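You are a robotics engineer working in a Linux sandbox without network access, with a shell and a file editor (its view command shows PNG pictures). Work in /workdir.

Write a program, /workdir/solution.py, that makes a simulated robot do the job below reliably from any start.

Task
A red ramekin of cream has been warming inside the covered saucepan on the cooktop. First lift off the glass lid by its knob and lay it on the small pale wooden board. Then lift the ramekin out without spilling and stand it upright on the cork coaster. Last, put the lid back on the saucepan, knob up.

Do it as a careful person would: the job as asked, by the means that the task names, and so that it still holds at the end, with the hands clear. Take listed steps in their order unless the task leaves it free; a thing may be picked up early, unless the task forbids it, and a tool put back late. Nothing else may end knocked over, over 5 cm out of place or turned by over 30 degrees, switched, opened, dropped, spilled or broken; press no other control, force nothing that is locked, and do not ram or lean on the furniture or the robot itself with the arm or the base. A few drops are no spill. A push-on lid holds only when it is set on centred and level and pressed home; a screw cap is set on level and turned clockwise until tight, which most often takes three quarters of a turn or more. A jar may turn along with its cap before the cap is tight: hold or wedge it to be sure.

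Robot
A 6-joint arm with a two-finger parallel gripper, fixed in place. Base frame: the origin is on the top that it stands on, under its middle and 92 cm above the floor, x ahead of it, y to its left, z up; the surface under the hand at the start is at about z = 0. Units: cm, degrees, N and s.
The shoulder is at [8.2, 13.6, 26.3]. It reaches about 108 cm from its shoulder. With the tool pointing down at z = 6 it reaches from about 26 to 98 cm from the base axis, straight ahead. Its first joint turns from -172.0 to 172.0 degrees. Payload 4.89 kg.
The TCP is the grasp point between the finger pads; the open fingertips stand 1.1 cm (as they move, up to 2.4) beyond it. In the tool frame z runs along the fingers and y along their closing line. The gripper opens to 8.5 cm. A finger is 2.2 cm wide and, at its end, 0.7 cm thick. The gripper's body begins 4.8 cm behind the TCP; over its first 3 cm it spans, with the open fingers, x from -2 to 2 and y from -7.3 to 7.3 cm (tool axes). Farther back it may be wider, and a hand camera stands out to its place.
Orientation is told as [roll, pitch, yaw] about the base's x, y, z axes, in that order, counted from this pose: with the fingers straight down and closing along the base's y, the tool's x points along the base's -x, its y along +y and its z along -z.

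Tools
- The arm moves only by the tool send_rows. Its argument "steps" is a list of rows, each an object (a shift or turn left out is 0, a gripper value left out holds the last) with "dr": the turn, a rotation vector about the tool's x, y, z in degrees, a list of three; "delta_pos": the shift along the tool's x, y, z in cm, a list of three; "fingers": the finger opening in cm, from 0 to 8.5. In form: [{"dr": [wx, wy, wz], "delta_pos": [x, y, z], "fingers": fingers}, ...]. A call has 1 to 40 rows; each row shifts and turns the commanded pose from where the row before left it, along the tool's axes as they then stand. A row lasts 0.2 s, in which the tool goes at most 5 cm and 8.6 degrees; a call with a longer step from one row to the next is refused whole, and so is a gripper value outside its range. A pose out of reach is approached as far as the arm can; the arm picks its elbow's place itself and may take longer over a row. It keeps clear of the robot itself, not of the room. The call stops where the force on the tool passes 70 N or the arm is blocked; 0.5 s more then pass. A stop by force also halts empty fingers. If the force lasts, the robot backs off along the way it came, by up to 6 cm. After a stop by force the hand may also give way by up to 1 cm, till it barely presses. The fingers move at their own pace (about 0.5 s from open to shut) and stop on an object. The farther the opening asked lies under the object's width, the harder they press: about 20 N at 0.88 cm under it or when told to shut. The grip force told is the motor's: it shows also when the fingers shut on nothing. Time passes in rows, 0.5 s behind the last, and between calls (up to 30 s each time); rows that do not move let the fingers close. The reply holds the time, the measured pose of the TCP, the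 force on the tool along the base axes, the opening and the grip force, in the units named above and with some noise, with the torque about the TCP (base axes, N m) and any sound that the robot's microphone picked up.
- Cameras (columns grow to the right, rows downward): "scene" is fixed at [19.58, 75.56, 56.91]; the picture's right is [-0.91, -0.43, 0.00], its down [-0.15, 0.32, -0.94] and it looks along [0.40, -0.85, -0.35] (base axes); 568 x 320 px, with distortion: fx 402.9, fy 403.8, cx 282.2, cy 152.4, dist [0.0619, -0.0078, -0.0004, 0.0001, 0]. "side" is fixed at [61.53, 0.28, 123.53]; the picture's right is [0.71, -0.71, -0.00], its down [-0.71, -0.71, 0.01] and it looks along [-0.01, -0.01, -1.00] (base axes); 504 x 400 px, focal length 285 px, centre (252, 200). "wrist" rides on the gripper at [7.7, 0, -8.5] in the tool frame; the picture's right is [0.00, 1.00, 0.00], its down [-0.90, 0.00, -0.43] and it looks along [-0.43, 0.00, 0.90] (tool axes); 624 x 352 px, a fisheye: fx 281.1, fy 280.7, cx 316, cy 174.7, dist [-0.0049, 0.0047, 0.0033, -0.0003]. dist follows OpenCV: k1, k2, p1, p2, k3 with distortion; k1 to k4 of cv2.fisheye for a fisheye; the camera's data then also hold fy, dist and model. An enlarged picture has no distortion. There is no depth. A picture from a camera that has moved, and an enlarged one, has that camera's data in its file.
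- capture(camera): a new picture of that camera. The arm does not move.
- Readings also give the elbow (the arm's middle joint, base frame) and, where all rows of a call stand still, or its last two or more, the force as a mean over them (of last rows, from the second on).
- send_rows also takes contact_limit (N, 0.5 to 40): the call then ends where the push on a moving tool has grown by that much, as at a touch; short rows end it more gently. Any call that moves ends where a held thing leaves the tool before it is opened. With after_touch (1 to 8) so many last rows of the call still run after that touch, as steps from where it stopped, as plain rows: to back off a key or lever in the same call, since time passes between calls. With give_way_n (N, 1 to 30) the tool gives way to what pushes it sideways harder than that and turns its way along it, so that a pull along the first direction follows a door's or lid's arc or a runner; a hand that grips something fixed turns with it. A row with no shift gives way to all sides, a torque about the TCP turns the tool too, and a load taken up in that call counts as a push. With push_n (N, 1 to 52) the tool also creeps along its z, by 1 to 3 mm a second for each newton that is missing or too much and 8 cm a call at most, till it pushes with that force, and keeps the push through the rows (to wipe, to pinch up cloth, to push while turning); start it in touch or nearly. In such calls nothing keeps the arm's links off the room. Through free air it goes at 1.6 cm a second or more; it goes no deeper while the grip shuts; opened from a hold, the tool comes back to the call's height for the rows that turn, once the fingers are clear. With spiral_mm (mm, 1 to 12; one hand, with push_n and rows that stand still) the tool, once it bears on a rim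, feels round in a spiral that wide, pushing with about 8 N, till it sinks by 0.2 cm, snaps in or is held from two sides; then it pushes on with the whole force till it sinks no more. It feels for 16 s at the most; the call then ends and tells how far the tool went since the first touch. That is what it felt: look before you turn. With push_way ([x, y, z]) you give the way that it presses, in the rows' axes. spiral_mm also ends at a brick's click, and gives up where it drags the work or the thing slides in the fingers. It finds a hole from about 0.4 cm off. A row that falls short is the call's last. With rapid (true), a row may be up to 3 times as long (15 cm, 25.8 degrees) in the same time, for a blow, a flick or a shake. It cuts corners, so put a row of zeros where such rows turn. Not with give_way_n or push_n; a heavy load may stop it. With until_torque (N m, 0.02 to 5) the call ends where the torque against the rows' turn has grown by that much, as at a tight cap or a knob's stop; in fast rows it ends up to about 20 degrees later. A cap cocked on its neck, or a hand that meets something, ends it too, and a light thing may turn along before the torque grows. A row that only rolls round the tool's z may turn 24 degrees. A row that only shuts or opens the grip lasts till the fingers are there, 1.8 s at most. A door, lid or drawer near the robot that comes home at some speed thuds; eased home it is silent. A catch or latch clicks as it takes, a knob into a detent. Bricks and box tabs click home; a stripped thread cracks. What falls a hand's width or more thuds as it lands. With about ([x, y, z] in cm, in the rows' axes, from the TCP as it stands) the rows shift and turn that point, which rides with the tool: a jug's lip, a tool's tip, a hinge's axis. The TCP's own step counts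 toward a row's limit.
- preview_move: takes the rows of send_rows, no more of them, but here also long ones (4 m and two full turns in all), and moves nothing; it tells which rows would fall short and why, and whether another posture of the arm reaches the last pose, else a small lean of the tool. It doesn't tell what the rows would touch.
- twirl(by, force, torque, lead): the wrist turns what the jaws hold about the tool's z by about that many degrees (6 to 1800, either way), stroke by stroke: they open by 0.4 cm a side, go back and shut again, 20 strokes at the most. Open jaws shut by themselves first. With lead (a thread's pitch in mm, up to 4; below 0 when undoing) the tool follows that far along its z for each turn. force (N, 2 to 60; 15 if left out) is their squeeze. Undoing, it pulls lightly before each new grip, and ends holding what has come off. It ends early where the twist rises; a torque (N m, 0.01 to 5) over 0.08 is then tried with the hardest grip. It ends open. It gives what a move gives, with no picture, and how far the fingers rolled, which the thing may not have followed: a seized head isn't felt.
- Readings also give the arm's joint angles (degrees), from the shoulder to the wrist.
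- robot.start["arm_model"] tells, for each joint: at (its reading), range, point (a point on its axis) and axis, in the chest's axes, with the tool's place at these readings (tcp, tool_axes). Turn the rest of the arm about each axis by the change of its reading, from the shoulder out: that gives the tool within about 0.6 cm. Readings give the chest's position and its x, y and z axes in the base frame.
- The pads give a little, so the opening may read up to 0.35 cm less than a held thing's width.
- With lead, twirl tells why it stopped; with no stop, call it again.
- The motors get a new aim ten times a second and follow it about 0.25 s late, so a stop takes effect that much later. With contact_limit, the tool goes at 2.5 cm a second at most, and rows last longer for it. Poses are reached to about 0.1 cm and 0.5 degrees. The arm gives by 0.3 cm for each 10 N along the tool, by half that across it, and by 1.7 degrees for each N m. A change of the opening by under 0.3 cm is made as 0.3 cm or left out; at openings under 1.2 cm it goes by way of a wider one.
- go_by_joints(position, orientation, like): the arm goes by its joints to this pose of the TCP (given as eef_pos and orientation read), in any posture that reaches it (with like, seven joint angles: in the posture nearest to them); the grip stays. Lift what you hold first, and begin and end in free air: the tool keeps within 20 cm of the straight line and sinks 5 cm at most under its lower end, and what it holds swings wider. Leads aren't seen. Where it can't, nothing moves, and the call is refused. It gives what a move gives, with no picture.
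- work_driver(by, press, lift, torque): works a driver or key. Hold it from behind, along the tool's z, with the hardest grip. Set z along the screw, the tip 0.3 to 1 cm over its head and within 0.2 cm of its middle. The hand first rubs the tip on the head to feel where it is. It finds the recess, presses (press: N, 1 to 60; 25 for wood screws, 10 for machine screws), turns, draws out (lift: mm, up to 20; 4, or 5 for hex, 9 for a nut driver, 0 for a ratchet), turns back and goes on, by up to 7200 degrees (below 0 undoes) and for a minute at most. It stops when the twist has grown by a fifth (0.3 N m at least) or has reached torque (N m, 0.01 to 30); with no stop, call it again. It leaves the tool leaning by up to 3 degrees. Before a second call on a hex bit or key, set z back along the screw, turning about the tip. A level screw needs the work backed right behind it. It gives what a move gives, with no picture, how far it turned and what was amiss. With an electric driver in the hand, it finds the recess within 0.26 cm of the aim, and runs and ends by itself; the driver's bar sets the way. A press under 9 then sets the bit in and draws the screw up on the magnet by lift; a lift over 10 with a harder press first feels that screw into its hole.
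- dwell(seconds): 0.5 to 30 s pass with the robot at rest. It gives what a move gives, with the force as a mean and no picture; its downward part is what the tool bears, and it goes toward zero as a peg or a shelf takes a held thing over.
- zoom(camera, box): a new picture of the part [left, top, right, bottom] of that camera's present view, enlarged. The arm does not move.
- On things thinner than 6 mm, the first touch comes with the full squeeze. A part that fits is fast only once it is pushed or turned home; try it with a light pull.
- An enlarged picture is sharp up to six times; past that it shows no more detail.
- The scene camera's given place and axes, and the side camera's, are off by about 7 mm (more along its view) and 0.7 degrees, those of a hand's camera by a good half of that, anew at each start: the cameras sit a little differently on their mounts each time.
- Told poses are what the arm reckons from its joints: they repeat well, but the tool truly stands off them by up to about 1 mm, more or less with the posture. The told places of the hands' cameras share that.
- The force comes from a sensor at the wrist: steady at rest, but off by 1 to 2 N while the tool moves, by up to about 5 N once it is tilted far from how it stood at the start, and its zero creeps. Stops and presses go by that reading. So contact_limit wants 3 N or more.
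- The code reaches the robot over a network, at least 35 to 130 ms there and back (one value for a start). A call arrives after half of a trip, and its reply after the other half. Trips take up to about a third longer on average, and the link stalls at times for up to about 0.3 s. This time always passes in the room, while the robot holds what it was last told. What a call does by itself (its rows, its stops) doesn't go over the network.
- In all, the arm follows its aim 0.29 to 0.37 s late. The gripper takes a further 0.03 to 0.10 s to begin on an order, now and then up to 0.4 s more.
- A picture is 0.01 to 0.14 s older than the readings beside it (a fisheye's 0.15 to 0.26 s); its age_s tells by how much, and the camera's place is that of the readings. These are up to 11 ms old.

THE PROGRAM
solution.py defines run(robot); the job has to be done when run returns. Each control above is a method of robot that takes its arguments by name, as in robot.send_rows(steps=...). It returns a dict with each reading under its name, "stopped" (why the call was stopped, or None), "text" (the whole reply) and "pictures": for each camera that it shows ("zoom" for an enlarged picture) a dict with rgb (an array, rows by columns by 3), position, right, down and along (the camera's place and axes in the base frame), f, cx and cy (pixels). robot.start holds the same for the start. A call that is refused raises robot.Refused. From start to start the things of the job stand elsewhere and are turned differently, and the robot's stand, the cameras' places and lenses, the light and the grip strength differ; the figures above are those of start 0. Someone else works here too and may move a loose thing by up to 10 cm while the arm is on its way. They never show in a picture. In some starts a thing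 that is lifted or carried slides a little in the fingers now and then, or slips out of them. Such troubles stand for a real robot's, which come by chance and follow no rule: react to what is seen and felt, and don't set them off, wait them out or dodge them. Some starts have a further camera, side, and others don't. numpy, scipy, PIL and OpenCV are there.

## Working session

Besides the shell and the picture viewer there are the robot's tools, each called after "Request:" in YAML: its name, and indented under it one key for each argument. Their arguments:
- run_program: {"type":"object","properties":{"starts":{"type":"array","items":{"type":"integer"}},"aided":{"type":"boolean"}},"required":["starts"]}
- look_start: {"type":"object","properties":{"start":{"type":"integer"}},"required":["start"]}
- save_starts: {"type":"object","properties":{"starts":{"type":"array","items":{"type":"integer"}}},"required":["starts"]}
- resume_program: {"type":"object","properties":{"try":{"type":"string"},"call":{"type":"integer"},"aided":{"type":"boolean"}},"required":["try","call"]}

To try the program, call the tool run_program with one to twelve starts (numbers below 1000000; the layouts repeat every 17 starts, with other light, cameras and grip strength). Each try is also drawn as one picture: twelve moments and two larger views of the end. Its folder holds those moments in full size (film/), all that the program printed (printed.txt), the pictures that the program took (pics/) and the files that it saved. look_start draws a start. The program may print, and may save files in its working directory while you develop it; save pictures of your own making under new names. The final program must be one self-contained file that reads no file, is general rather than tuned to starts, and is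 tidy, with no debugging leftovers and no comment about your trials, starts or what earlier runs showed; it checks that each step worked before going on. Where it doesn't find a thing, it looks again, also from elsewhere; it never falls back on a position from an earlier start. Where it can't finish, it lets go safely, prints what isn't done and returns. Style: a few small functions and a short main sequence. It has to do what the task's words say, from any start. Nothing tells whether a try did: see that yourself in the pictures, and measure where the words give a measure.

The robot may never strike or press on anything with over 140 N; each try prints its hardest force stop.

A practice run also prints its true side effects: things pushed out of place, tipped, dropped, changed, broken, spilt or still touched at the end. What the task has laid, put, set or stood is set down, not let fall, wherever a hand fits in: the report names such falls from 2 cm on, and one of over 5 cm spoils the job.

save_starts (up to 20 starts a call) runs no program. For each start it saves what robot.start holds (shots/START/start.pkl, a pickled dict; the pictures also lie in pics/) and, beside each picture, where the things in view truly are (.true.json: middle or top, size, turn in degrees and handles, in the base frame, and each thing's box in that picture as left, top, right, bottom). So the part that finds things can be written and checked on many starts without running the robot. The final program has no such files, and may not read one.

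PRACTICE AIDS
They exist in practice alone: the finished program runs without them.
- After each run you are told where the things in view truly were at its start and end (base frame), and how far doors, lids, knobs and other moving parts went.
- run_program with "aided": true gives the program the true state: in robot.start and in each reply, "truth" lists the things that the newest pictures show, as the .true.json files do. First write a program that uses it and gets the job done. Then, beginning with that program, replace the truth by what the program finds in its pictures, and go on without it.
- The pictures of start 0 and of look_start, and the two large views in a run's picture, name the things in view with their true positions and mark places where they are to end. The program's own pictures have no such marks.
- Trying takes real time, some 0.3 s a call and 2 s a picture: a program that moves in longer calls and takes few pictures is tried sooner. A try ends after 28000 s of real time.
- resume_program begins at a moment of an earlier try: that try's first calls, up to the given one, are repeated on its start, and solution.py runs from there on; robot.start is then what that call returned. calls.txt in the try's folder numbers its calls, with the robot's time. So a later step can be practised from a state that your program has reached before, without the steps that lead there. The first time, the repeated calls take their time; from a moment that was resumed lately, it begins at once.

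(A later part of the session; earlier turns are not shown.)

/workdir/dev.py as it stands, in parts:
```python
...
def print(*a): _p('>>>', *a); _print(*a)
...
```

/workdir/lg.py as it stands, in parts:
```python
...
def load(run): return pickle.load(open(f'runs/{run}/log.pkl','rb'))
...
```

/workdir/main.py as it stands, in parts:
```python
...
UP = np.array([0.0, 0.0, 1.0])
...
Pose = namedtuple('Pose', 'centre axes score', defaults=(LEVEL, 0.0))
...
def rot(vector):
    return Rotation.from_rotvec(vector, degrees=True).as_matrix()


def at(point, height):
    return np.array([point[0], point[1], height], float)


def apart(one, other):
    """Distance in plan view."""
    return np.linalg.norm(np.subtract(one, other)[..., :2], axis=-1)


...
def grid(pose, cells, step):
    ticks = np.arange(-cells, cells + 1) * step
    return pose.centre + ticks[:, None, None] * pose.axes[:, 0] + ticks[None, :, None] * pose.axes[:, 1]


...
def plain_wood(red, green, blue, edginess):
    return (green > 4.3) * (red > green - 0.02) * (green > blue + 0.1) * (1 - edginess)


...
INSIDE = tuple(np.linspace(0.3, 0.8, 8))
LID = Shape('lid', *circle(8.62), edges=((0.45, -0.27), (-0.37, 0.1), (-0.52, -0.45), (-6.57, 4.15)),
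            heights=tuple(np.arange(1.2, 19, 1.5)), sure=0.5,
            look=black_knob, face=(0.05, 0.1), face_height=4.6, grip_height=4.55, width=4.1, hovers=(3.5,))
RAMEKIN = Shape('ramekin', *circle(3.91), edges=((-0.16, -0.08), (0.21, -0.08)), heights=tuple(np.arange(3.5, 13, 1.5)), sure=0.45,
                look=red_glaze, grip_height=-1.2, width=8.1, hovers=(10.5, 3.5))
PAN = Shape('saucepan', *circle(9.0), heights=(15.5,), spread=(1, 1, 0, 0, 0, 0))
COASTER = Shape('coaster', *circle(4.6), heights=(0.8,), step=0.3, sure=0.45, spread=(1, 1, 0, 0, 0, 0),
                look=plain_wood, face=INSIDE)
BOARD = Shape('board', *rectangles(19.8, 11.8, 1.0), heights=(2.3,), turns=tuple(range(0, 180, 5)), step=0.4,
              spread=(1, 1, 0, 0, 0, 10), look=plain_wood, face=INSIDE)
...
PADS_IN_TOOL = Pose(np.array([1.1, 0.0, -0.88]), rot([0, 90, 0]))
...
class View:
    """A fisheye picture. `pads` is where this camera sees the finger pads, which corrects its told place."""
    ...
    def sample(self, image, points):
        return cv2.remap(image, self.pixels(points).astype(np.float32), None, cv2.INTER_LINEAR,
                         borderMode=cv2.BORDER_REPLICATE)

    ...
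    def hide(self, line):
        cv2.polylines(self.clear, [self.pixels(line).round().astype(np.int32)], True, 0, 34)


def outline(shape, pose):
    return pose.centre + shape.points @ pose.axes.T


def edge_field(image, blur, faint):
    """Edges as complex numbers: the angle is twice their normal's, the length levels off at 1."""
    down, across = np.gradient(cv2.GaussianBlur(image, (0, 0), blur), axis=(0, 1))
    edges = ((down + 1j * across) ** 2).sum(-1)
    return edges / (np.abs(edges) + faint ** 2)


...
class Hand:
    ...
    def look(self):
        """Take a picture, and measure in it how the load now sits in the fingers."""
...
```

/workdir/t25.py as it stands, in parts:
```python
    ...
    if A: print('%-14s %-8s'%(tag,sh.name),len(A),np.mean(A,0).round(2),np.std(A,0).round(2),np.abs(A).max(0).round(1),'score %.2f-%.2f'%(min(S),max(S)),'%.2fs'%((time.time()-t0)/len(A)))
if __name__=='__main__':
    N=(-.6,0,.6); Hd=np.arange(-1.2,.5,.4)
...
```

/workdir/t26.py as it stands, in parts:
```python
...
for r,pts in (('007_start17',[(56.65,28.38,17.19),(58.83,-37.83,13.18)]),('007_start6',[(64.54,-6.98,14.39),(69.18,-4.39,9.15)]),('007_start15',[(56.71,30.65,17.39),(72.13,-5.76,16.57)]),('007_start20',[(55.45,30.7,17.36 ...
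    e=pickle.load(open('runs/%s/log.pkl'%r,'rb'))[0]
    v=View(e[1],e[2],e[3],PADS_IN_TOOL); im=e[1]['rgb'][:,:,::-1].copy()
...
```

Request:
run_program:
  starts: [34,35,37,39,40,44,45,47,49]
  aided: true

```text
start 34: the program ran to its end; ended at 21 s after 12 calls; force stops 0; side effects: none; picture: runs/008_start34/film.png
truly, at the start (base frame, cm): saucepan lid middle [91.0, 20.8, 17.7], turned -45.0 degrees; wooden trivet middle [51.3, -10.7, 1.5], turned -168.0 degrees; ramekin middle [91.0, 20.8, 8.8], turned -45.0 degrees; cork coaster middle [33.8, -26.9, 0.4], turned 179.0 degrees; saucepan middle [96.9, 14.9, 11.1], turned -45.0 degrees; microwave door middle [70.9, -11.4, 13.7], turned to 0.0 degrees (shut 0.0, open 95.0); microwave time dial middle [53.7, -25.6, 14.0], turned to 0.0 degrees (shut 0.0, open 240.0); microwave stop button middle [56.1, -24.5, 6.0], slid to -0.0 (shut 0.0, open 0.3); microwave middle [78.4, -26.1, 13.0], turned -135.0 degrees; microwave start button middle [52.7, -27.9, 6.0], slid to -0.0 (shut 0.0, open 0.3); air fryer temperature dial middle [51.6, -45.5, 27.9], turned to 0.0 degrees (shut 0.0, open 180.0); plate cabinet door middle [73.8, -27.7, 77.4], turned to 0.0 degrees (shut 0.0, open 95.0)
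truly, at the end (base frame, cm): saucepan lid middle [91.0, 20.8, 17.7], turned -45.0 degrees; wooden trivet middle [51.3, -10.7, 1.5], turned -168.0 degrees; ramekin middle [91.0, 20.8, 8.8], turned -45.0 degrees; cork coaster middle [33.8, -26.9, 0.4], turned 179.0 degrees; saucepan middle [96.9, 14.9, 11.1], turned -45.0 degrees; microwave door middle [70.9, -11.4, 13.7], turned to 0.0 degrees (shut 0.0, open 95.0); right cooktop dial middle [73.7, 25.3, 5.5], turned to 0.0 degrees (shut 0.0, open 150.0); microwave time dial middle [53.7, -25.6, 14.0], turned to 0.0 degrees (shut 0.0, open 240.0)
truly, parts that move: microwave door turns from 0 (shut) to 95 (open) degrees: 0 at the start, 0 to 0 on the way, 0 at the end; microwave time dial turns from 0 (shut) to 240 (open) degrees: 0 at the start, 0 to 0 on the way, 0 at the end; microwave stop button slides from 0 (shut) to 3 (open) mm: -0 at the start, -0 to -0 on the way, -0 at the end; microwave start button slides from 0 (shut) to 3 (open) mm: -0 at the start, -0 to -0 on the way, -0 at the end; air fryer temperature dial turns from 0 (shut) to 180 (open) degrees: 0 at the start, 0 to 0 on the way, 0 at the end; plate cabinet door turns from 0 (shut) to 95 (open) degrees: 0 at the start, 0 to 0 on the way, 0 at the end; air fryer time dial turns from 0 (shut) to 180 (open) degrees: 0 at the start, 0 to 0 on the way, 0 at the end; air fryer basket slides from 0 (shut) to 190 (open) mm: 0 at the start, 0 to 0 on the way, 0 at the end

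start 35: the program ran to its end; ended at 20 s after 12 calls; force stops 0; side effects: none; picture: runs/008_start35/film.png
truly, at the start (base frame, cm): saucepan lid middle [91.0, 20.7, 17.7], turned -45.0 degrees; wooden trivet middle [64.4, -4.0, 1.5], turned -137.0 degrees; ramekin middle [91.0, 20.7, 8.8], turned -45.0 degrees; cork coaster middle [46.3, -3.5, 0.4], turned 144.0 degrees; saucepan middle [96.9, 14.8, 11.1], turned -45.0 degrees; microwave door middle [70.9, -11.4, 13.7], turned to 0.0 degrees (shut 0.0, open 95.0); microwave time dial middle [53.7, -25.6, 14.0], turned to 0.0 degrees (shut 0.0, open 240.0); side plate middle [91.1, -32.4, 43.6], turned -69.0 degrees; cereal bowl middle [75.1, -44.1, 45.8], turned -124.0 degrees; plate cabinet door middle [73.8, -27.8, 77.4], turned to 0.0 degrees (shut 0.0, open 95.0); microwave stop button middle [56.1, -24.6, 6.0], slid to -0.0 (shut 0.0, open 0.3); microwave middle [78.4, -26.1, 13.0], turned -135.0 degrees; air fryer temperature dial middle [51.6, -45.5, 27.9], turned to 0.0 degrees (shut 0.0, open 180.0)
truly, at the end (base frame, cm): saucepan lid middle [91.0, 20.7, 17.7], turned -45.0 degrees; wooden trivet middle [64.4, -4.0, 1.5], turned -137.0 degrees; ramekin middle [91.0, 20.7, 8.8], turned -45.0 degrees; cork coaster middle [46.3, -3.5, 0.4], turned 144.0 degrees; saucepan middle [96.9, 14.8, 11.1], turned -45.0 degrees; microwave door middle [70.9, -11.4, 13.7], turned to 0.0 degrees (shut 0.0, open 95.0); right cooktop dial middle [73.7, 25.3, 5.5], turned to 0.0 degrees (shut 0.0, open 150.0); microwave time dial middle [53.7, -25.6, 14.0], turned to 0.0 degrees (shut 0.0, open 240.0)
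truly, parts that move: microwave door turns from 0 (shut) to 95 (open) degrees: 0 at the start, 0 to 0 on the way, 0 at the end; microwave time dial turns from 0 (shut) to 240 (open) degrees: 0 at the start, 0 to 0 on the way, 0 at the end; plate cabinet door turns from 0 (shut) to 95 (open) degrees: 0 at the start, 0 to 0 on the way, 0 at the end; microwave stop button slides from 0 (shut) to 3 (open) mm: -0 at the start, -0 to -0 on the way, -0 at the end; air fryer temperature dial turns from 0 (shut) to 180 (open) degrees: 0 at the start, 0 to 0 on the way, 0 at the end; microwave start button slides from 0 (shut) to 3 (open) mm: -0 at the start, -0 to -0 on the way, -0 at the end; air fryer time dial turns from 0 (shut) to 180 (open) degrees: 0 at the start, 0 to 0 on the way, 0 at the end; air fryer basket slides from 0 (shut) to 190 (open) mm: 0 at the start, 0 to 0 on the way, 0 at the end

start 37: the program ran to its end; ended at 22 s after 12 calls; force stops 0; side effects: none; picture: runs/008_start37/film.png
truly, at the start (base frame, cm): saucepan lid middle [87.4, 24.3, 17.7], turned -45.0 degrees; wooden trivet middle [59.8, 5.5, 1.5], turned 118.0 degrees; ramekin middle [87.4, 24.3, 8.8], turned -45.0 degrees; cork coaster middle [36.2, -16.7, 0.4], turned 170.0 degrees; saucepan middle [93.3, 18.4, 11.1], turned -45.0 degrees; microwave door middle [67.3, -7.9, 13.7], turned to 0.0 degrees (shut 0.0, open 95.0); right cooktop dial middle [70.2, 28.9, 5.5], turned to 0.0 degrees (shut 0.0, open 150.0); microwave time dial middle [50.2, -22.0, 14.0], turned to 0.0 degrees (shut 0.0, open 240.0)
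truly, at the end (base frame, cm): saucepan lid middle [87.4, 24.3, 17.7], turned -45.0 degrees; wooden trivet middle [59.8, 5.5, 1.5], turned 118.0 degrees; ramekin middle [87.4, 24.3, 8.8], turned -45.0 degrees; cork coaster middle [36.2, -16.7, 0.4], turned 170.0 degrees; saucepan middle [93.3, 18.4, 11.1], turned -45.0 degrees; microwave door middle [67.3, -7.9, 13.7], turned to 0.0 degrees (shut 0.0, open 95.0); microwave time dial middle [50.2, -22.0, 14.0], turned to 0.0 degrees (shut 0.0, open 240.0); right cooktop dial middle [70.2, 28.9, 5.5], turned to 0.0 degrees (shut 0.0, open 150.0)
truly, parts that move: microwave door turns from 0 (shut) to 95 (open) degrees: 0 at the start, 0 to 0 on the way, 0 at the end; right cooktop dial turns from 0 (shut) to 150 (open) degrees: 0 at the start, 0 to 0 on the way, 0 at the end; microwave time dial turns from 0 (shut) to 240 (open) degrees: 0 at the start, 0 to 0 on the way, 0 at the end; microwave stop button slides from 0 (shut) to 3 (open) mm: -0 at the start, -0 to -0 on the way, -0 at the end; microwave start button slides from 0 (shut) to 3 (open) mm: -0 at the start, -0 to -0 on the way, -0 at the end; air fryer temperature dial turns from 0 (shut) to 180 (open) degrees: 0 at the start, 0 to 0 on the way, 0 at the end; air fryer time dial turns from 0 (shut) to 180 (open) degrees: 0 at the start, 0 to 0 on the way, 0 at the end; air fryer basket slides from 0 (shut) to 190 (open) mm: 0 at the start, 0 to 0 on the way, 0 at the end

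start 39: the program ran to its end; ended at 19 s after 12 calls; force stops 0; side effects: none; picture: runs/008_start39/film.png
truly, at the start (base frame, cm): saucepan lid middle [87.5, 24.3, 17.7], turned -45.0 degrees; wooden trivet middle [65.1, 2.1, 1.5], turned 46.0 degrees; ramekin middle [87.4, 24.3, 8.8], turned -45.0 degrees; cork coaster middle [41.7, -7.1, 0.4], turned -8.0 degrees; saucepan middle [93.3, 18.4, 11.1], turned -45.0 degrees; microwave time dial middle [50.2, -22.0, 14.0], turned to 0.0 degrees (shut 0.0, open 240.0); air fryer temperature dial middle [48.0, -42.0, 27.9], turned to 0.0 degrees (shut 0.0, open 180.0); microwave door middle [67.3, -7.9, 13.7], turned to 0.0 degrees (shut 0.0, open 95.0); cereal bowl middle [71.5, -40.6, 45.8], turned -124.0 degrees; air fryer time dial middle [42.0, -48.0, 27.9], turned to 0.0 degrees (shut 0.0, open 180.0); microwave stop button middle [52.6, -21.0, 6.0], slid to -0.0 (shut 0.0, open 0.3); microwave start button middle [49.2, -24.4, 6.0], slid to -0.0 (shut 0.0, open 0.3); microwave middle [74.9, -22.6, 13.0], turned -135.0 degrees; air fryer middle [46.0, -46.0, 14.9], turned -135.0 degrees; plate cabinet door middle [70.3, -24.2, 77.4], turned to 0.0 degrees (shut 0.0, open 95.0); side plate middle [87.5, -28.8, 43.6], turned -69.0 degrees
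truly, at the end (base frame, cm): saucepan lid middle [87.5, 24.3, 17.7], turned -45.0 degrees; wooden trivet middle [65.1, 2.1, 1.5], turned 46.0 degrees; ramekin middle [87.4, 24.3, 8.8], turned -45.0 degrees; cork coaster middle [41.7, -7.1, 0.4], turned -8.0 degrees; saucepan middle [93.3, 18.4, 11.1], turned -45.0 degrees; microwave door middle [67.3, -7.9, 13.7], turned to 0.0 degrees (shut 0.0, open 95.0); microwave time dial middle [50.2, -22.0, 14.0], turned to 0.0 degrees (shut 0.0, open 240.0); right cooktop dial middle [70.2, 28.8, 5.5], turned to 0.0 degrees (shut 0.0, open 150.0)
truly, parts that move: microwave time dial turns from 0 (shut) to 240 (open) degrees: 0 at the start, 0 to 0 on the way, 0 at the end; air fryer temperature dial turns from 0 (shut) to 180 (open) degrees: 0 at the start, 0 to 0 on the way, 0 at the end; microwave door turns from 0 (shut) to 95 (open) degrees: 0 at the start, 0 to 0 on the way, 0 at the end; air fryer time dial turns from 0 (shut) to 180 (open) degrees: 0 at the start, 0 to 0 on the way, 0 at the end; microwave stop button slides from 0 (shut) to 3 (open) mm: -0 at the start, -0 to -0 on the way, -0 at the end; microwave start button slides from 0 (shut) to 3 (open) mm: -0 at the start, -0 to -0 on the way, -0 at the end; plate cabinet door turns from 0 (shut) to 95 (open) degrees: 0 at the start, 0 to 0 on the way, 0 at the end; air fryer basket slides from 0 (shut) to 190 (open) mm: 0 at the start, 0 to 0 on the way, 0 at the end

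start 40: the program ran to its end; ended at 23 s after 12 calls; force stops 0; side effects: none; picture: runs/008_start40/film.png
truly, at the start (base frame, cm): saucepan lid middle [98.1, 13.7, 17.7], turned -45.0 degrees; wooden trivet middle [72.4, -3.5, 1.5], turned -122.0 degrees; ramekin middle [98.1, 13.7, 8.8], turned -45.0 degrees; cork coaster middle [33.4, -21.1, 0.4], turned 123.0 degrees; saucepan middle [103.9, 7.8, 11.1], turned -45.0 degrees; right cooktop dial middle [80.8, 18.2, 5.5], turned to 0.0 degrees (shut 0.0, open 150.0)
truly, at the end (base frame, cm): saucepan lid middle [98.1, 13.7, 17.7], turned -45.0 degrees; wooden trivet middle [72.4, -3.5, 1.5], turned -122.0 degrees; ramekin middle [98.1, 13.7, 8.8], turned -45.0 degrees; cork coaster middle [33.4, -21.1, 0.4], turned 123.0 degrees; saucepan middle [103.9, 7.8, 11.1], turned -45.0 degrees
truly, parts that move: right cooktop dial turns from 0 (shut) to 150 (open) degrees: 0 at the start, 0 to 0 on the way, 0 at the end; microwave time dial turns from 0 (shut) to 240 (open) degrees: 0 at the start, 0 to 0 on the way, 0 at the end; microwave door turns from 0 (shut) to 95 (open) degrees: 0 at the start, 0 to 0 on the way, 0 at the end; microwave stop button slides from 0 (shut) to 3 (open) mm: -0 at the start, -0 to -0 on the way, -0 at the end; microwave start button slides from 0 (shut) to 3 (open) mm: -0 at the start, -0 to -0 on the way, -0 at the end; air fryer temperature dial turns from 0 (shut) to 180 (open) degrees: 0 at the start, 0 to 0 on the way, 0 at the end; left cooktop dial turns from 0 (shut) to 150 (open) degrees: 0 at the start, 0 to 0 on the way, 0 at the end

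start 44: the program ran to its end; ended at 21 s after 12 calls; force stops 0; side effects: none; picture: runs/008_start44/film.png
truly, at the start (base frame, cm): saucepan lid middle [98.1, 13.7, 17.7], turned -45.0 degrees; wooden trivet middle [65.0, -4.1, 1.5], turned 149.0 degrees; ramekin middle [98.0, 13.7, 8.8], turned -45.0 degrees; cork coaster middle [47.2, -12.6, 0.4], turned -168.0 degrees; saucepan middle [103.9, 7.8, 11.1], turned -45.0 degrees; microwave time dial middle [60.8, -32.6, 14.0], turned to 0.0 degrees (shut 0.0, open 240.0); air fryer temperature dial middle [58.7, -52.5, 27.9], turned to 0.0 degrees (shut 0.0, open 180.0); air fryer time dial middle [52.6, -58.6, 27.9], turned to 0.0 degrees (shut 0.0, open 180.0); microwave start button middle [59.8, -35.0, 6.0], slid to -0.0 (shut 0.0, open 0.3); microwave stop button middle [63.2, -31.6, 6.0], slid to -0.0 (shut 0.0, open 0.3); air fryer basket middle [51.9, -51.8, 6.7], slid to 0.0 (shut 0.0, open 19.0); air fryer middle [56.6, -56.5, 14.9], turned -135.0 degrees
truly, at the end (base frame, cm): saucepan lid middle [98.1, 13.7, 17.7], turned -45.0 degrees; wooden trivet middle [65.0, -4.1, 1.5], turned 149.0 degrees; ramekin middle [98.0, 13.7, 8.8], turned -45.0 degrees; cork coaster middle [47.2, -12.6, 0.4], turned -168.0 degrees; saucepan middle [103.9, 7.8, 11.1], turned -45.0 degrees
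truly, parts that move: microwave time dial turns from 0 (shut) to 240 (open) degrees: 0 at the start, 0 to 0 on the way, 0 at the end; air fryer temperature dial turns from 0 (shut) to 180 (open) degrees: 0 at the start, 0 to 0 on the way, 0 at the end; air fryer time dial turns from 0 (shut) to 180 (open) degrees: 0 at the start, 0 to 0 on the way, 0 at the end; microwave start button slides from 0 (shut) to 3 (open) mm: -0 at the start, -0 to -0 on the way, -0 at the end; microwave stop button slides from 0 (shut) to 3 (open) mm: -0 at the start, -0 to -0 on the way, -0 at the end; air fryer basket slides from 0 (shut) to 190 (open) mm: 0 at the start, 0 to 0 on the way, 0 at the end; microwave door turns from 0 (shut) to 95 (open) degrees: 0 at the start, 0 to 0 on the way, 0 at the end; right cooktop dial turns from 0 (shut) to 150 (open) degrees: 0 at the start, 0 to 0 on the way, 0 at the end

start 45: the program ran to its end; ended at 21 s after 12 calls; force stops 0; side effects: none; picture: runs/008_start45/film.png
truly, at the start (base frame, cm): saucepan lid middle [91.0, 20.7, 17.7], turned -45.0 degrees; wooden trivet middle [57.6, 2.8, 1.5], turned -43.0 degrees; ramekin middle [91.0, 20.7, 8.8], turned -45.0 degrees; cork coaster middle [53.4, -13.4, 0.4], turned -130.0 degrees; saucepan middle [96.9, 14.8, 11.1], turned -45.0 degrees
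truly, at the end (base frame, cm): saucepan lid middle [91.0, 20.7, 17.7], turned -45.0 degrees; wooden trivet middle [57.6, 2.8, 1.5], turned -43.0 degrees; ramekin middle [91.0, 20.7, 8.8], turned -45.0 degrees; cork coaster middle [53.4, -13.4, 0.4], turned -130.0 degrees; saucepan middle [96.9, 14.8, 11.1], turned -45.0 degrees; microwave door middle [70.9, -11.4, 13.7], turned to 0.0 degrees (shut 0.0, open 95.0); right cooktop dial middle [73.7, 25.3, 5.5], turned to 0.0 degrees (shut 0.0, open 150.0); microwave time dial middle [53.7, -25.6, 14.0], turned to 0.0 degrees (shut 0.0, open 240.0)
truly, parts that move: microwave time dial turns from 0 (shut) to 240 (open) degrees: 0 at the start, 0 to 0 on the way, 0 at the end; microwave door turns from 0 (shut) to 95 (open) degrees: 0 at the start, 0 to 0 on the way, 0 at the end; microwave stop button slides from 0 (shut) to 3 (open) mm: -0 at the start, -0 to -0 on the way, -0 at the end; microwave start button slides from 0 (shut) to 3 (open) mm: -0 at the start, -0 to -0 on the way, -0 at the end; air fryer temperature dial turns from 0 (shut) to 180 (open) degrees: 0 at the start, 0 to 0 on the way, 0 at the end; air fryer time dial turns from 0 (shut) to 180 (open) degrees: 0 at the start, 0 to 0 on the way, 0 at the end; air fryer basket slides from 0 (shut) to 190 (open) mm: 0 at the start, 0 to 0 on the way, 0 at the end; right cooktop dial turns from 0 (shut) to 150 (open) degrees: 0 at the start, 0 to 0 on the way, 0 at the end

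start 47: the program ran to its end; ended at 20 s after 12 calls; force stops 0; side effects: none; picture: runs/008_start47/film.png
truly, at the start (base frame, cm): saucepan lid middle [91.0, 20.8, 17.7], turned -45.0 degrees; wooden trivet middle [58.5, 2.1, 1.5], turned 28.0 degrees; ramekin middle [91.0, 20.8, 8.8], turned -45.0 degrees; cork coaster middle [50.1, -19.7, 0.4], turned 12.0 degrees; saucepan middle [96.9, 14.9, 11.1], turned -45.0 degrees; microwave time dial middle [53.7, -25.6, 14.0], turned to 0.0 degrees (shut 0.0, open 240.0); air fryer temperature dial middle [51.6, -45.5, 27.9], turned to 0.0 degrees (shut 0.0, open 180.0); microwave door middle [70.9, -11.4, 13.7], turned to 0.0 degrees (shut 0.0, open 95.0); microwave stop button middle [56.1, -24.5, 6.0], slid to -0.0 (shut 0.0, open 0.3); microwave start button middle [52.7, -27.9, 6.0], slid to -0.0 (shut 0.0, open 0.3); air fryer time dial middle [45.5, -51.6, 27.9], turned to 0.0 degrees (shut 0.0, open 180.0)
truly, at the end (base frame, cm): saucepan lid middle [91.0, 20.8, 17.7], turned -45.0 degrees; wooden trivet middle [58.5, 2.1, 1.5], turned 28.0 degrees; ramekin middle [91.0, 20.8, 8.8], turned -45.0 degrees; cork coaster middle [50.1, -19.7, 0.4], turned 12.0 degrees; saucepan middle [96.9, 14.9, 11.1], turned -45.0 degrees; microwave door middle [70.9, -11.4, 13.7], turned to 0.0 degrees (shut 0.0, open 95.0); right cooktop dial middle [73.7, 25.3, 5.5], turned to 0.0 degrees (shut 0.0, open 150.0); microwave time dial middle [53.7, -25.6, 14.0], turned to 0.0 degrees (shut 0.0, open 240.0)
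truly, parts that move: microwave time dial turns from 0 (shut) to 240 (open) degrees: 0 at the start, 0 to 0 on the way, 0 at the end; air fryer temperature dial turns from 0 (shut) to 180 (open) degrees: 0 at the start, 0 to 0 on the way, 0 at the end; microwave door turns from 0 (shut) to 95 (open) degrees: 0 at the start, 0 to 0 on the way, 0 at the end; microwave stop button slides from 0 (shut) to 3 (open) mm: -0 at the start, -0 to -0 on the way, -0 at the end; microwave start button slides from 0 (shut) to 3 (open) mm: -0 at the start, -0 to -0 on the way, -0 at the end; air fryer time dial turns from 0 (shut) to 180 (open) degrees: 0 at the start, 0 to 0 on the way, 0 at the end; air fryer basket slides from 0 (shut) to 190 (open) mm: 0 at the start, 0 to 0 on the way, 0 at the end; right cooktop dial turns from 0 (shut) to 150 (open) degrees: 0 at the start, 0 to 0 on the way, 0 at the end

start 49: the program ran to its end; ended at 26 s after 12 calls; force stops 0; side effects: none; picture: runs/008_start49/film.png
truly, at the start (base frame, cm): saucepan lid middle [91.0, 27.8, 17.7], turned -45.0 degrees; wooden trivet middle [57.3, 13.9, 1.5], turned -15.0 degrees; ramekin middle [91.0, 27.8, 8.8], turned -45.0 degrees; cork coaster middle [41.8, -22.0, 0.4], turned -134.0 degrees; saucepan middle [96.9, 21.9, 11.1], turned -45.0 degrees
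truly, at the end (base frame, cm): saucepan lid middle [91.0, 27.8, 17.7], turned -45.0 degrees; wooden trivet middle [57.3, 13.9, 1.5], turned -15.0 degrees; ramekin middle [91.0, 27.8, 8.8], turned -45.0 degrees; cork coaster middle [41.8, -22.0, 0.4], turned -134.0 degrees; saucepan middle [96.9, 21.9, 11.1], turned -45.0 degrees; microwave door middle [70.9, -4.3, 13.7], turned to 0.0 degrees (shut 0.0, open 95.0); microwave time dial middle [53.7, -18.5, 14.0], turned to 0.0 degrees (shut 0.0, open 240.0); microwave stop button middle [56.1, -17.5, 6.0], slid to -0.0 (shut 0.0, open 0.3)
truly, parts that move: microwave time dial turns from 0 (shut) to 240 (open) degrees: 0 at the start, 0 to 0 on the way, 0 at the end; microwave stop button slides from 0 (shut) to 3 (open) mm: -0 at the start, -0 to -0 on the way, -0 at the end; air fryer temperature dial turns from 0 (shut) to 180 (open) degrees: 0 at the start, 0 to 0 on the way, 0 at the end; microwave door turns from 0 (shut) to 95 (open) degrees: 0 at the start, 0 to 0 on the way, 0 at the end; microwave start button slides from 0 (shut) to 3 (open) mm: -0 at the start, -0 to -0 on the way, -0 at the end; air fryer time dial turns from 0 (shut) to 180 (open) degrees: 0 at the start, 0 to 0 on the way, 0 at the end; air fryer basket slides from 0 (shut) to 190 (open) mm: 0 at the start, 0 to 0 on the way, 0 at the end; right cooktop dial turns from 0 (shut) to 150 (open) degrees: 0 at the start, 0 to 0 on the way, 0 at the end
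```

```bash
cd /workdir && cat > t27.py <<'EOF'
from main import *
import pickle,glob
from multiprocessing import Pool
np.set_printoptions(linewidth=220,suppress=True)
def maps(view, shape, guess, reach):
    size = int(np.linalg.norm(shape.points, axis=1).max() / shape.step) + 4
    places = grid(guess, int(reach / shape.step) + size, shape.step)
    edges = edge_field(view.colours(places), 0.8, 0.03) * view.sample(view.clear, places)
    colours = view.colours(places + shape.face_height * guess.axes[:, 2])
    if shape.look: look = shape.look(*np.moveaxis(colours, -1, 0), np.abs(edges)).astype(np.float32)
    def mean_over(image, points, weights):
        kernel = np.zeros((2 * size + 1, 2 * size + 1), image.dtype)
        cells = size - np.round(points / shape.step).astype(int)
        np.add.at(kernel, (cells[..., 0], cells[..., 1]), weights)
        return fftconvolve(image, kernel, 'valid').real / cells[..., 0].size
    def best(turn):
        points, normals = shape.points @ turn.T, shape.normals @ turn.T
        lines = np.array([points + outward * normals for outward, _ in shape.edges[:2]])
        scores = mean_over(edges, lines, (normals[:, 0] - 1j * normals[:, 1]) ** 2)
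        if shape.look: scores *= mean_over(look, np.multiply.outer(shape.face, points), 1)
        return scores
    return places[size:-size,size:-size],np.max([best(rot(t*UP)) for t in shape.turns],0)
N={LID:'saucepan lid',BOARD:'wooden trivet',COASTER:'cork coaster',RAMEKIN:'ramekin',PAN:'saucepan lid'}
def one(r):
    L=pickle.load(open(r+'/log.pkl','rb')); out=[]
    for lk,pic,tcp,axes,T in L:
        v=View(pic,tcp,axes,PADS_IN_TOOL); row=[]
        for sh,n in N.items():
            c=np.array(T[n]['centre']); tr=fa=0
            for h in sh.heights:
                P,S=maps(v,sh,Pose(at(lk,h)),26); d=apart(P,c); ok=apart(P,lk)<=26
                near=d<(3 if sh is not BOARD else 6)
                tr=max(tr,(S*ok*near).max()); fa=max(fa,(S*ok*(d>(8 if sh is not BOARD else 12))).max())
            row.append((tr,fa,apart(c,lk)))
        out.append(row)
    return out
if __name__=='__main__':
    A=np.array(Pool(4).map(one,sorted(glob.glob('runs/008_*'))))
    for k,sh in enumerate(N):
        print(sh.name)
        for j in range(6): print('  ',j,'true',A[:,j,k,0].round(2),'false',A[:,j,k,1].round(2),'d',A[:,j,k,2].round())
EOF
nproc; OMP_NUM_THREADS=1 python t27.py
```

```text
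2
lid
   0 true [0. 0. 0. 0. 0. 0. 0. 0. 0.] false [0.34 0.34 0.38 0.39 0.42 0.32 0.3  0.3  0.36] d [50. 50. 49. 49. 53. 53. 50. 50. 54.]
   1 true [0. 0. 0. 0. 0. 0. 0. 0. 0.] false [0.38 0.4  0.49 0.37 0.39 0.4  0.39 0.38 0.36] d [68. 68. 68. 68. 71. 71. 68. 68. 73.]
   2 true [0. 0. 0. 0. 0. 0. 0. 0. 0.] false [0.34 0.3  0.36 0.32 0.43 0.32 0.31 0.35 0.36] d [31. 31. 30. 30. 35. 35. 31. 31. 35.]
   3 true [0.94 0.91 0.94 0.88 0.63 0.63 0.93 0.93 0.92] false [0.48 0.48 0.55 0.53 0.33 0.3  0.47 0.46 0.5 ] d [13. 13. 10. 10. 21. 21. 13. 13. 15.]
   4 true [0.68 0.75 0.73 0.68 0.   0.   0.66 0.7  0.67] false [0.36 0.32 0.4  0.39 0.4  0.34 0.36 0.35 0.36] d [21. 21. 16. 16. 31. 31. 21. 21. 17.]
   5 true [0. 0. 0. 0. 0. 0. 0. 0. 0.] false [0.31 0.36 0.37 0.37 0.35 0.34 0.31 0.35 0.34] d [44. 44. 41. 41. 50. 50. 44. 44. 45.]
board
   0 true [0.78 0.74 0.79 0.62 0.78 0.82 0.81 0.78 0.8 ] false [0.26 0.4  0.38 0.33 0.38 0.34 0.35 0.31 0.39] d [ 3. 15. 17. 18. 23. 15. 13. 13. 23.]
   1 true [0.74 0.   0.   0.   0.   0.   0.08 0.17 0.  ] false [0.3  0.37 0.36 0.31 0.47 0.47 0.34 0.32 0.36] d [18. 33. 35. 37. 40. 33. 31. 32. 40.]
   2 true [0.54 0.69 0.71 0.69 0.77 0.74 0.8  0.77 0.78] false [0.34 0.24 0.29 0.31 0.32 0.28 0.3  0.23 0.32] d [21. 10.  4.  4. 13. 10.  7.  7. 10.]
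   3 true [0.   0.37 0.39 0.48 0.68 0.33 0.29 0.3  0.33] false [0.34 0.27 0.31 0.24 0.2  0.29 0.33 0.16 0.2 ] d [41. 28. 23. 22. 24. 27. 27. 26. 22.]
   4 true [0.   0.   0.   0.   0.   0.   0.   0.   0.18] false [0.26 0.16 0.27 0.19 0.06 0.26 0.21 0.18 0.21] d [53. 42. 35. 36. 40. 42. 38. 38. 29.]
   5 true [0.76 0.71 0.73 0.71 0.2  0.75 0.77 0.75 0.79] false [0.33 0.32 0.32 0.3  0.36 0.35 0.35 0.27 0.35] d [25. 24. 15. 21. 30. 25. 15. 16.  9.]
coaster
   0 true [0.67 0.73 0.62 0.63 0.73 0.76 0.33 0.6  0.66] false [0.26 0.25 0.27 0.3  0.25 0.27 0.28 0.28 0.3 ] d [25.  6. 16.  8. 21.  5.  6. 12. 16.]
   1 true [0.65 0.79 0.56 0.67 0.74 0.69 0.38 0.57 0.65] false [0.27 0.22 0.18 0.28 0.26 0.2  0.23 0.22 0.2 ] d [ 7. 19.  3. 14.  3. 13. 19. 14.  6.]
   2 true [0.   0.46 0.   0.24 0.   0.53 0.51 0.   0.  ] false [0.3  0.23 0.25 0.29 0.28 0.26 0.3  0.29 0.29] d [45. 20. 36. 26. 41. 25. 22. 29. 36.]
   3 true [0. 0. 0. 0. 0. 0. 0. 0. 0.] false [0.24 0.22 0.28 0.28 0.25 0.24 0.3  0.29 0.31] d [64. 39. 56. 45. 61. 45. 41. 49. 55.]
   4 true [0. 0. 0. 0. 0. 0. 0. 0. 0.] false [0.2  0.21 0.21 0.22 0.13 0.15 0.2  0.12 0.27] d [76. 49. 66. 55. 71. 56. 54. 61. 67.]
   5 true [0.   0.81 0.   0.69 0.   0.4  0.16 0.   0.  ] false [0.3  0.28 0.26 0.28 0.18 0.23 0.29 0.29 0.32] d [43. 18. 33. 22. 38. 27. 28. 34. 37.]
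ramekin
   0 true [0. 0. 0. 0. 0. 0. 0. 0. 0.] false [0.27 0.38 0.28 0.39 0.33 0.29 0.34 0.14 0.26] d [50. 50. 49. 49. 53. 53. 50. 50. 54.]
   1 true [0. 0. 0. 0. 0. 0. 0. 0. 0.] false [0.23 0.44 0.29 0.35 0.32 0.24 0.38 0.14 0.23] d [68. 68. 68. 68. 71. 71. 68. 68. 73.]
   2 true [0. 0. 0. 0. 0. 0. 0. 0. 0.] false [0.26 0.22 0.34 0.1  0.36 0.24 0.42 0.14 0.18] d [31. 31. 30. 30. 35. 35. 31. 31. 35.]
   3 true [0.34 0.39 0.37 0.36 0.25 0.26 0.4  0.33 0.31] false [0.2  0.21 0.31 0.27 0.34 0.09 0.35 0.18 0.26] d [13. 13. 10. 10. 21. 21. 13. 13. 15.]
   4 true [0.29 0.32 0.43 0.35 0.   0.   0.43 0.33 0.24] false [0.15 0.1  0.21 0.08 0.19 0.08 0.24 0.06 0.16] d [21. 21. 16. 16. 31. 31. 21. 21. 17.]
   5 true [0. 0. 0. 0. 0. 0. 0. 0. 0.] false [0.17 0.45 0.26 0.4  0.26 0.35 0.45 0.14 0.23] d [44. 44. 41. 41. 50. 50. 44. 44. 45.]
saucepan
   0 true [0. 0. 0. 0. 0. 0. 0. 0. 0.] false [0.33 0.33 0.42 0.37 0.44 0.35 0.37 0.33 0.43] d [50. 50. 49. 49. 53. 53. 50. 50. 54.]
   1 true [0. 0. 0. 0. 0. 0. 0. 0. 0.] false [0.36 0.41 0.43 0.45 0.43 0.48 0.47 0.41 0.41] d [68. 68. 68. 68. 71. 71. 68. 68. 73.]
   2 true [0. 0. 0. 0. 0. 0. 0. 0. 0.] false [0.36 0.4  0.43 0.41 0.41 0.44 0.46 0.36 0.41] d [31. 31. 30. 30. 35. 35. 31. 31. 35.]
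   3 true [0.98 0.97 0.96 0.97 0.7  0.71 0.91 0.98 0.96] false [0.32 0.34 0.38 0.41 0.32 0.29 0.32 0.35 0.32] d [13. 13. 10. 10. 21. 21. 13. 13. 15.]
   4 true [0.71 0.77 0.79 0.76 0.   0.   0.72 0.74 0.71] false [0.38 0.34 0.44 0.39 0.43 0.34 0.33 0.42 0.34] d [21. 21. 16. 16. 31. 31. 21. 21. 17.]
   5 true [0. 0. 0. 0. 0. 0. 0. 0. 0.] false [0.33 0.38 0.4  0.36 0.34 0.36 0.38 0.38 0.35] d [44. 44. 41. 41. 50. 50. 44. 44. 45.]
```

```bash
cd /workdir && cat > t28.py <<'EOF'
from t27 import *
ims=[]
for r in sorted(glob.glob('runs/008_*')):
    L=pickle.load(open(r+'/log.pkl','rb')); lk,pic,tcp,axes,T=L[0]
    v=View(pic,tcp,axes,PADS_IN_TOOL); c=at(T['cork coaster']['centre'],.8)
    P=grid(Pose(c),70,.1); a=v.sample(pic['rgb'],P)[:,:,::-1]
    P=grid(Pose(c),23,.3); col=v.colours(P); e=edge_field(col,.8,.03); lk=plain_wood(*np.moveaxis(col,-1,0),np.abs(e))
    f=lambda x: cv2.resize(np.dstack([(x*255).astype(np.uint8)]*3),(141,141),interpolation=cv2.INTER_NEAREST)
    ims.append(np.vstack([a,f(np.abs(e)),f(lk)]))
    print(r,np.exp(col[18:29,18:29].mean((0,1))).round()-20, col[14:33,14:33].std((0,1)).round(3))
cv2.imwrite('v.png',np.hstack(ims))
EOF
python t28.py; grep coaster runs/007_start16/dbg.txt
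```

```text
runs/008_start34 [229. 181. 117.] [0.011 0.011 0.015]
runs/008_start35 [183. 145.  96.] [0.01  0.011 0.013]
runs/008_start37 [183. 139.  86.] [0.013 0.014 0.015]
runs/008_start39 [167. 131.  85.] [0.009 0.01  0.014]
runs/008_start40 [207. 156. 100.] [0.01  0.011 0.016]
runs/008_start44 [164. 129.  79.] [0.01  0.01  0.013]
runs/008_start45 [186. 139.  89.] [0.031 0.03  0.026]
runs/008_start47 [174. 140.  94.] [0.023 0.025 0.022]
runs/008_start49 [188. 148.  98.] [0.022 0.022 0.024]
  fit  coaster reach 50 z 35 score 0.35 [ 51.5  -14.23   0.8 ] tilt [0. 0.]  ERR [-0.4  -0.23  0.  ] 0 0.2s
  fit  coaster reach 13 z 35 score 0.48 [ 51.45 -14.19   0.8 ] tilt [0. 0.]  ERR [-0.45 -0.19  0.  ] 0 0.1s
  fit  coaster reach 13 z 35 score 0.42 [ 51.44 -14.18   0.8 ] tilt [0. 0.]  ERR [-0.46 -0.18  0.  ] 0 0.1s
  fit  coaster reach 1.5 z 22 score 0.40 [ 51.79 -13.97   0.8 ] tilt [0. 0.]  ERR [-0.11  0.03  0.  ] 0 0.0s
  fit  coaster reach 13 z 35 score 0.26 [ 45.87 -20.     0.8 ] tilt [0. 0.]  ERR [-6.03 -6.    0.  ] 0 0.1s
>>> Done: stand the ramekin on the coaster.
```

View /workdir/v.png

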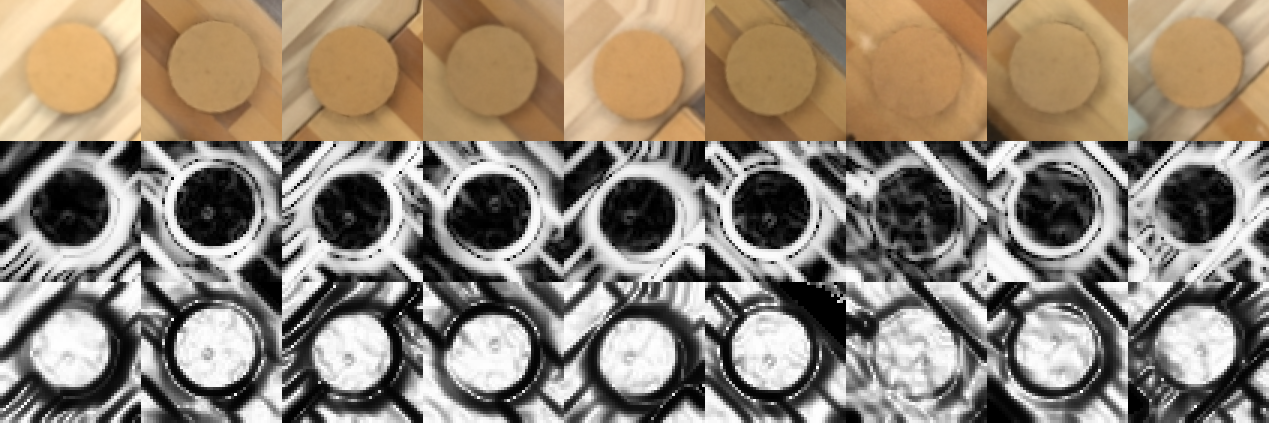

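```bash
cd /workdir && cat > t29.py <<'EOF'
from main import *
import pickle,glob,itertools
from multiprocessing import Pool
np.set_printoptions(linewidth=250,suppress=True)
C=[]
for r in sorted(glob.glob('runs/008_*')):
    L=pickle.load(open(r+'/log.pkl','rb'))
    for lk,pic,tcp,axes,T in L[:3]: C.append((r[5:],View(pic,tcp,axes,PADS_IN_TOOL),np.array(lk),at(T['cork coaster']['centre'],.8),26,'lk'))
for r in sorted(glob.glob('runs/007_*')):
    for e in pickle.load(open(r+'/log.pkl','rb')):
        T=e[4]
        if 'cork coaster' not in T: continue
        c=at(T['cork coaster']['centre'],.8); v=View(e[1],e[2],e[3],Pose(*e[6]))
        if apart(e[2],c)<6 and e[2][2]>18 and (e[5]<8.4 or apart(T['ramekin']['centre'],c)>10):
            if e[5]<8.4: v.hide(outline(RAMEKIN,Pose(e[2]+1.2*UP)))
            C.append((r[5:],v,c,c,13,'load' if e[5]<8.4 else 'above'))
def smap(view,near,reach,step,blur,faint,faint2,face):
    shape=COASTER; size=int(4.6/step)+4; places=grid(Pose(at(near,.8)),int(reach/step)+size,step)
    col=view.colours(places); cl=view.sample(view.clear,places)
    edges=edge_field(col,blur,faint)*cl
    look=plain_wood(*np.moveaxis(col,-1,0),np.abs(edge_field(col,blur,faint2))*cl).astype(np.float32)
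    def mean_over(image, points, weights):
        kernel = np.zeros((2 * size + 1, 2 * size + 1), image.dtype)
        cells = size - np.round(points / step).astype(int)
        np.add.at(kernel, (cells[..., 0], cells[..., 1]), weights)
        return fftconvolve(image, kernel, 'valid').real / cells[..., 0].size
    s=mean_over(edges,shape.points,(shape.normals[:,0]-1j*shape.normals[:,1])**2)*mean_over(look,np.multiply.outer(face,shape.points),1)
    return places[size:-size,size:-size],s
def ev(p):
    R={}
    for name,v,near,c,reach,kind in C:
        P,S=smap(v,near,reach,*p,INSIDE); d=apart(P,c); ok=apart(P,near)<=reach
        R.setdefault(kind,[]).append(((S*ok*(d<1.5)).max() if apart(c,near)<20 else np.nan,(S*ok*(d>3)).max()))
    return p,{k:(np.sort(np.array(x)[:,0])[:4].round(2),np.sort(np.array(x)[:,1])[-3:].round(2)) for k,x in R.items()}
if __name__=='__main__':
    print(len(C))
    for p,R in Pool(2).imap(ev,[(s,b,f,f2) for s,b in((.3,.8),(.3,.4),(.2,.4),(.2,.8),(.2,1.3)) for f,f2 in ((.03,.03),(.015,.015),(.015,.03),(.007,.03),(.003,.03))]):
        print(p,*['%s %s %s'%(k,*x) for k,x in R.items()])
EOF
OMP_NUM_THREADS=1 python t29.py
```

```text
47
(0.3, 0.8, 0.03, 0.03) lk [0.33 0.38 0.56 0.57] [0.3 0.3 0.3] above [0.48 0.53 0.6  0.64] [0.2  0.21 0.27] load [0.33 0.38 0.39 0.4 ] [0.25 0.27 0.32]
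(0.3, 0.8, 0.015, 0.015) lk [0.33 0.35 0.51 0.54] [0.27 0.29 0.31] above [0.46 0.51 0.57 0.58] [0.17 0.17 0.22] load [0.26 0.31 0.32 0.35] [0.24 0.32 0.34]
(0.3, 0.8, 0.015, 0.03) lk [0.44 0.45 0.64 0.67] [0.35 0.38 0.38] above [0.59 0.64 0.67 0.71] [0.25 0.26 0.3 ] load [0.35 0.4  0.41 0.46] [0.28 0.36 0.37]
(0.3, 0.8, 0.007, 0.03) lk [0.48 0.5  0.68 0.69] [0.38 0.43 0.43] above [0.65 0.68 0.7  0.73] [0.27 0.29 0.31] load [0.36 0.4  0.42 0.49] [0.32 0.4  0.41]
(0.3, 0.8, 0.003, 0.03) lk [0.5  0.53 0.7  0.7 ] [0.41 0.44 0.45] above [0.66 0.69 0.71 0.73] [0.29 0.3  0.3 ] load [0.36 0.4  0.42 0.5 ] [0.34 0.42 0.42]
(0.3, 0.4, 0.03, 0.03) lk [0.37 0.42 0.57 0.58] [0.29 0.29 0.29] above [0.52 0.53 0.62 0.62] [0.21 0.21 0.25] load [0.35 0.39 0.39 0.4 ] [0.24 0.25 0.31]
(0.3, 0.4, 0.015, 0.015) lk [0.33 0.35 0.46 0.49] [0.24 0.26 0.27] above [0.44 0.45 0.51 0.52] [0.15 0.16 0.19] load [0.25 0.28 0.28 0.31] [0.24 0.27 0.33]
(0.3, 0.4, 0.015, 0.03) lk [0.46 0.47 0.63 0.65] [0.32 0.35 0.36] above [0.59 0.61 0.68 0.69] [0.23 0.25 0.27] load [0.36 0.39 0.41 0.43] [0.29 0.33 0.37]
(0.3, 0.4, 0.007, 0.03) lk [0.5  0.51 0.66 0.66] [0.37 0.39 0.39] above [0.62 0.64 0.69 0.71] [0.24 0.27 0.28] load [0.36 0.38 0.42 0.44] [0.31 0.37 0.4 ]
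(0.3, 0.4, 0.003, 0.03) lk [0.52 0.52 0.67 0.67] [0.4  0.41 0.42] above [0.63 0.66 0.7  0.71] [0.25 0.26 0.3 ] load [0.36 0.38 0.42 0.44] [0.34 0.38 0.41]
(0.2, 0.4, 0.03, 0.03) lk [0.37 0.46 0.57 0.61] [0.29 0.29 0.29] above [0.5  0.55 0.57 0.63] [0.22 0.22 0.25] load [0.39 0.4  0.41 0.41] [0.22 0.23 0.28]
(0.2, 0.4, 0.015, 0.015) lk [0.38 0.42 0.54 0.54] [0.27 0.27 0.29] above [0.5  0.52 0.53 0.57] [0.17 0.18 0.22] load [0.31 0.32 0.33 0.35] [0.23 0.26 0.32]
(0.2, 0.4, 0.015, 0.03) lk [0.49 0.53 0.64 0.69] [0.34 0.34 0.35] above [0.62 0.64 0.69 0.72] [0.26 0.27 0.28] load [0.42 0.43 0.44 0.46] [0.27 0.3  0.35]
(0.2, 0.4, 0.007, 0.03) lk [0.55 0.58 0.69 0.72] [0.38 0.4  0.41] above [0.68 0.68 0.73 0.75] [0.28 0.29 0.31] load [0.41 0.44 0.45 0.47] [0.32 0.37 0.4 ]
(0.2, 0.4, 0.003, 0.03) lk [0.56 0.59 0.7  0.73] [0.42 0.43 0.44] above [0.69 0.7  0.75 0.76] [0.29 0.29 0.35] load [0.41 0.44 0.44 0.48] [0.35 0.4  0.42]
(0.2, 0.8, 0.03, 0.03) lk [0.33 0.43 0.56 0.59] [0.29 0.3  0.3 ] above [0.47 0.54 0.59 0.62] [0.22 0.23 0.27] load [0.39 0.39 0.4  0.4 ] [0.23 0.24 0.29]
(0.2, 0.8, 0.015, 0.015) lk [0.38 0.43 0.58 0.59] [0.28 0.3  0.3 ] above [0.52 0.56 0.61 0.63] [0.19 0.19 0.25] load [0.34 0.36 0.36 0.38] [0.24 0.29 0.33]
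(0.2, 0.8, 0.015, 0.03) lk [0.46 0.51 0.66 0.72] [0.35 0.36 0.37] above [0.62 0.66 0.72 0.73] [0.27 0.27 0.31] load [0.43 0.44 0.44 0.49] [0.29 0.32 0.36]
(0.2, 0.8, 0.007, 0.03) lk [0.54 0.57 0.71 0.76] [0.39 0.42 0.44] above [0.69 0.73 0.76 0.77] [0.31 0.32 0.33] load [0.43 0.45 0.46 0.52] [0.32 0.39 0.41]
(0.2, 0.8, 0.003, 0.03) lk [0.56 0.6  0.74 0.77] [0.43 0.45 0.48] above [0.71 0.75 0.77 0.78] [0.33 0.33 0.34] load [0.43 0.45 0.46 0.53] [0.35 0.42 0.43]
(0.2, 1.3, 0.03, 0.03) lk [0.29 0.36 0.53 0.54] [0.3 0.3 0.3] above [0.42 0.5  0.57 0.58] [0.22 0.23 0.29] load [0.37 0.38 0.38 0.38] [0.23 0.27 0.29]
(0.2, 1.3, 0.015, 0.015) lk [0.36 0.39 0.59 0.61] [0.3  0.31 0.31] above [0.5  0.59 0.63 0.64] [0.19 0.2  0.26] load [0.33 0.36 0.37 0.4 ] [0.25 0.31 0.33]
(0.2, 1.3, 0.015, 0.03) lk [0.43 0.46 0.64 0.7 ] [0.36 0.36 0.38] above [0.58 0.67 0.7  0.72] [0.28 0.28 0.33] load [0.42 0.43 0.44 0.47] [0.31 0.33 0.36]
(0.2, 1.3, 0.007, 0.03) lk [0.52 0.53 0.7  0.76] [0.42 0.44 0.46] above [0.67 0.75 0.75 0.76] [0.32 0.33 0.35] load [0.43 0.44 0.46 0.52] [0.34 0.41 0.41]
(0.2, 1.3, 0.003, 0.03) lk [0.57 0.57 0.74 0.77] [0.45 0.47 0.49] above [0.7  0.77 0.77 0.77] [0.34 0.34 0.36] load [0.44 0.44 0.46 0.53] [0.37 0.43 0.44]
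```

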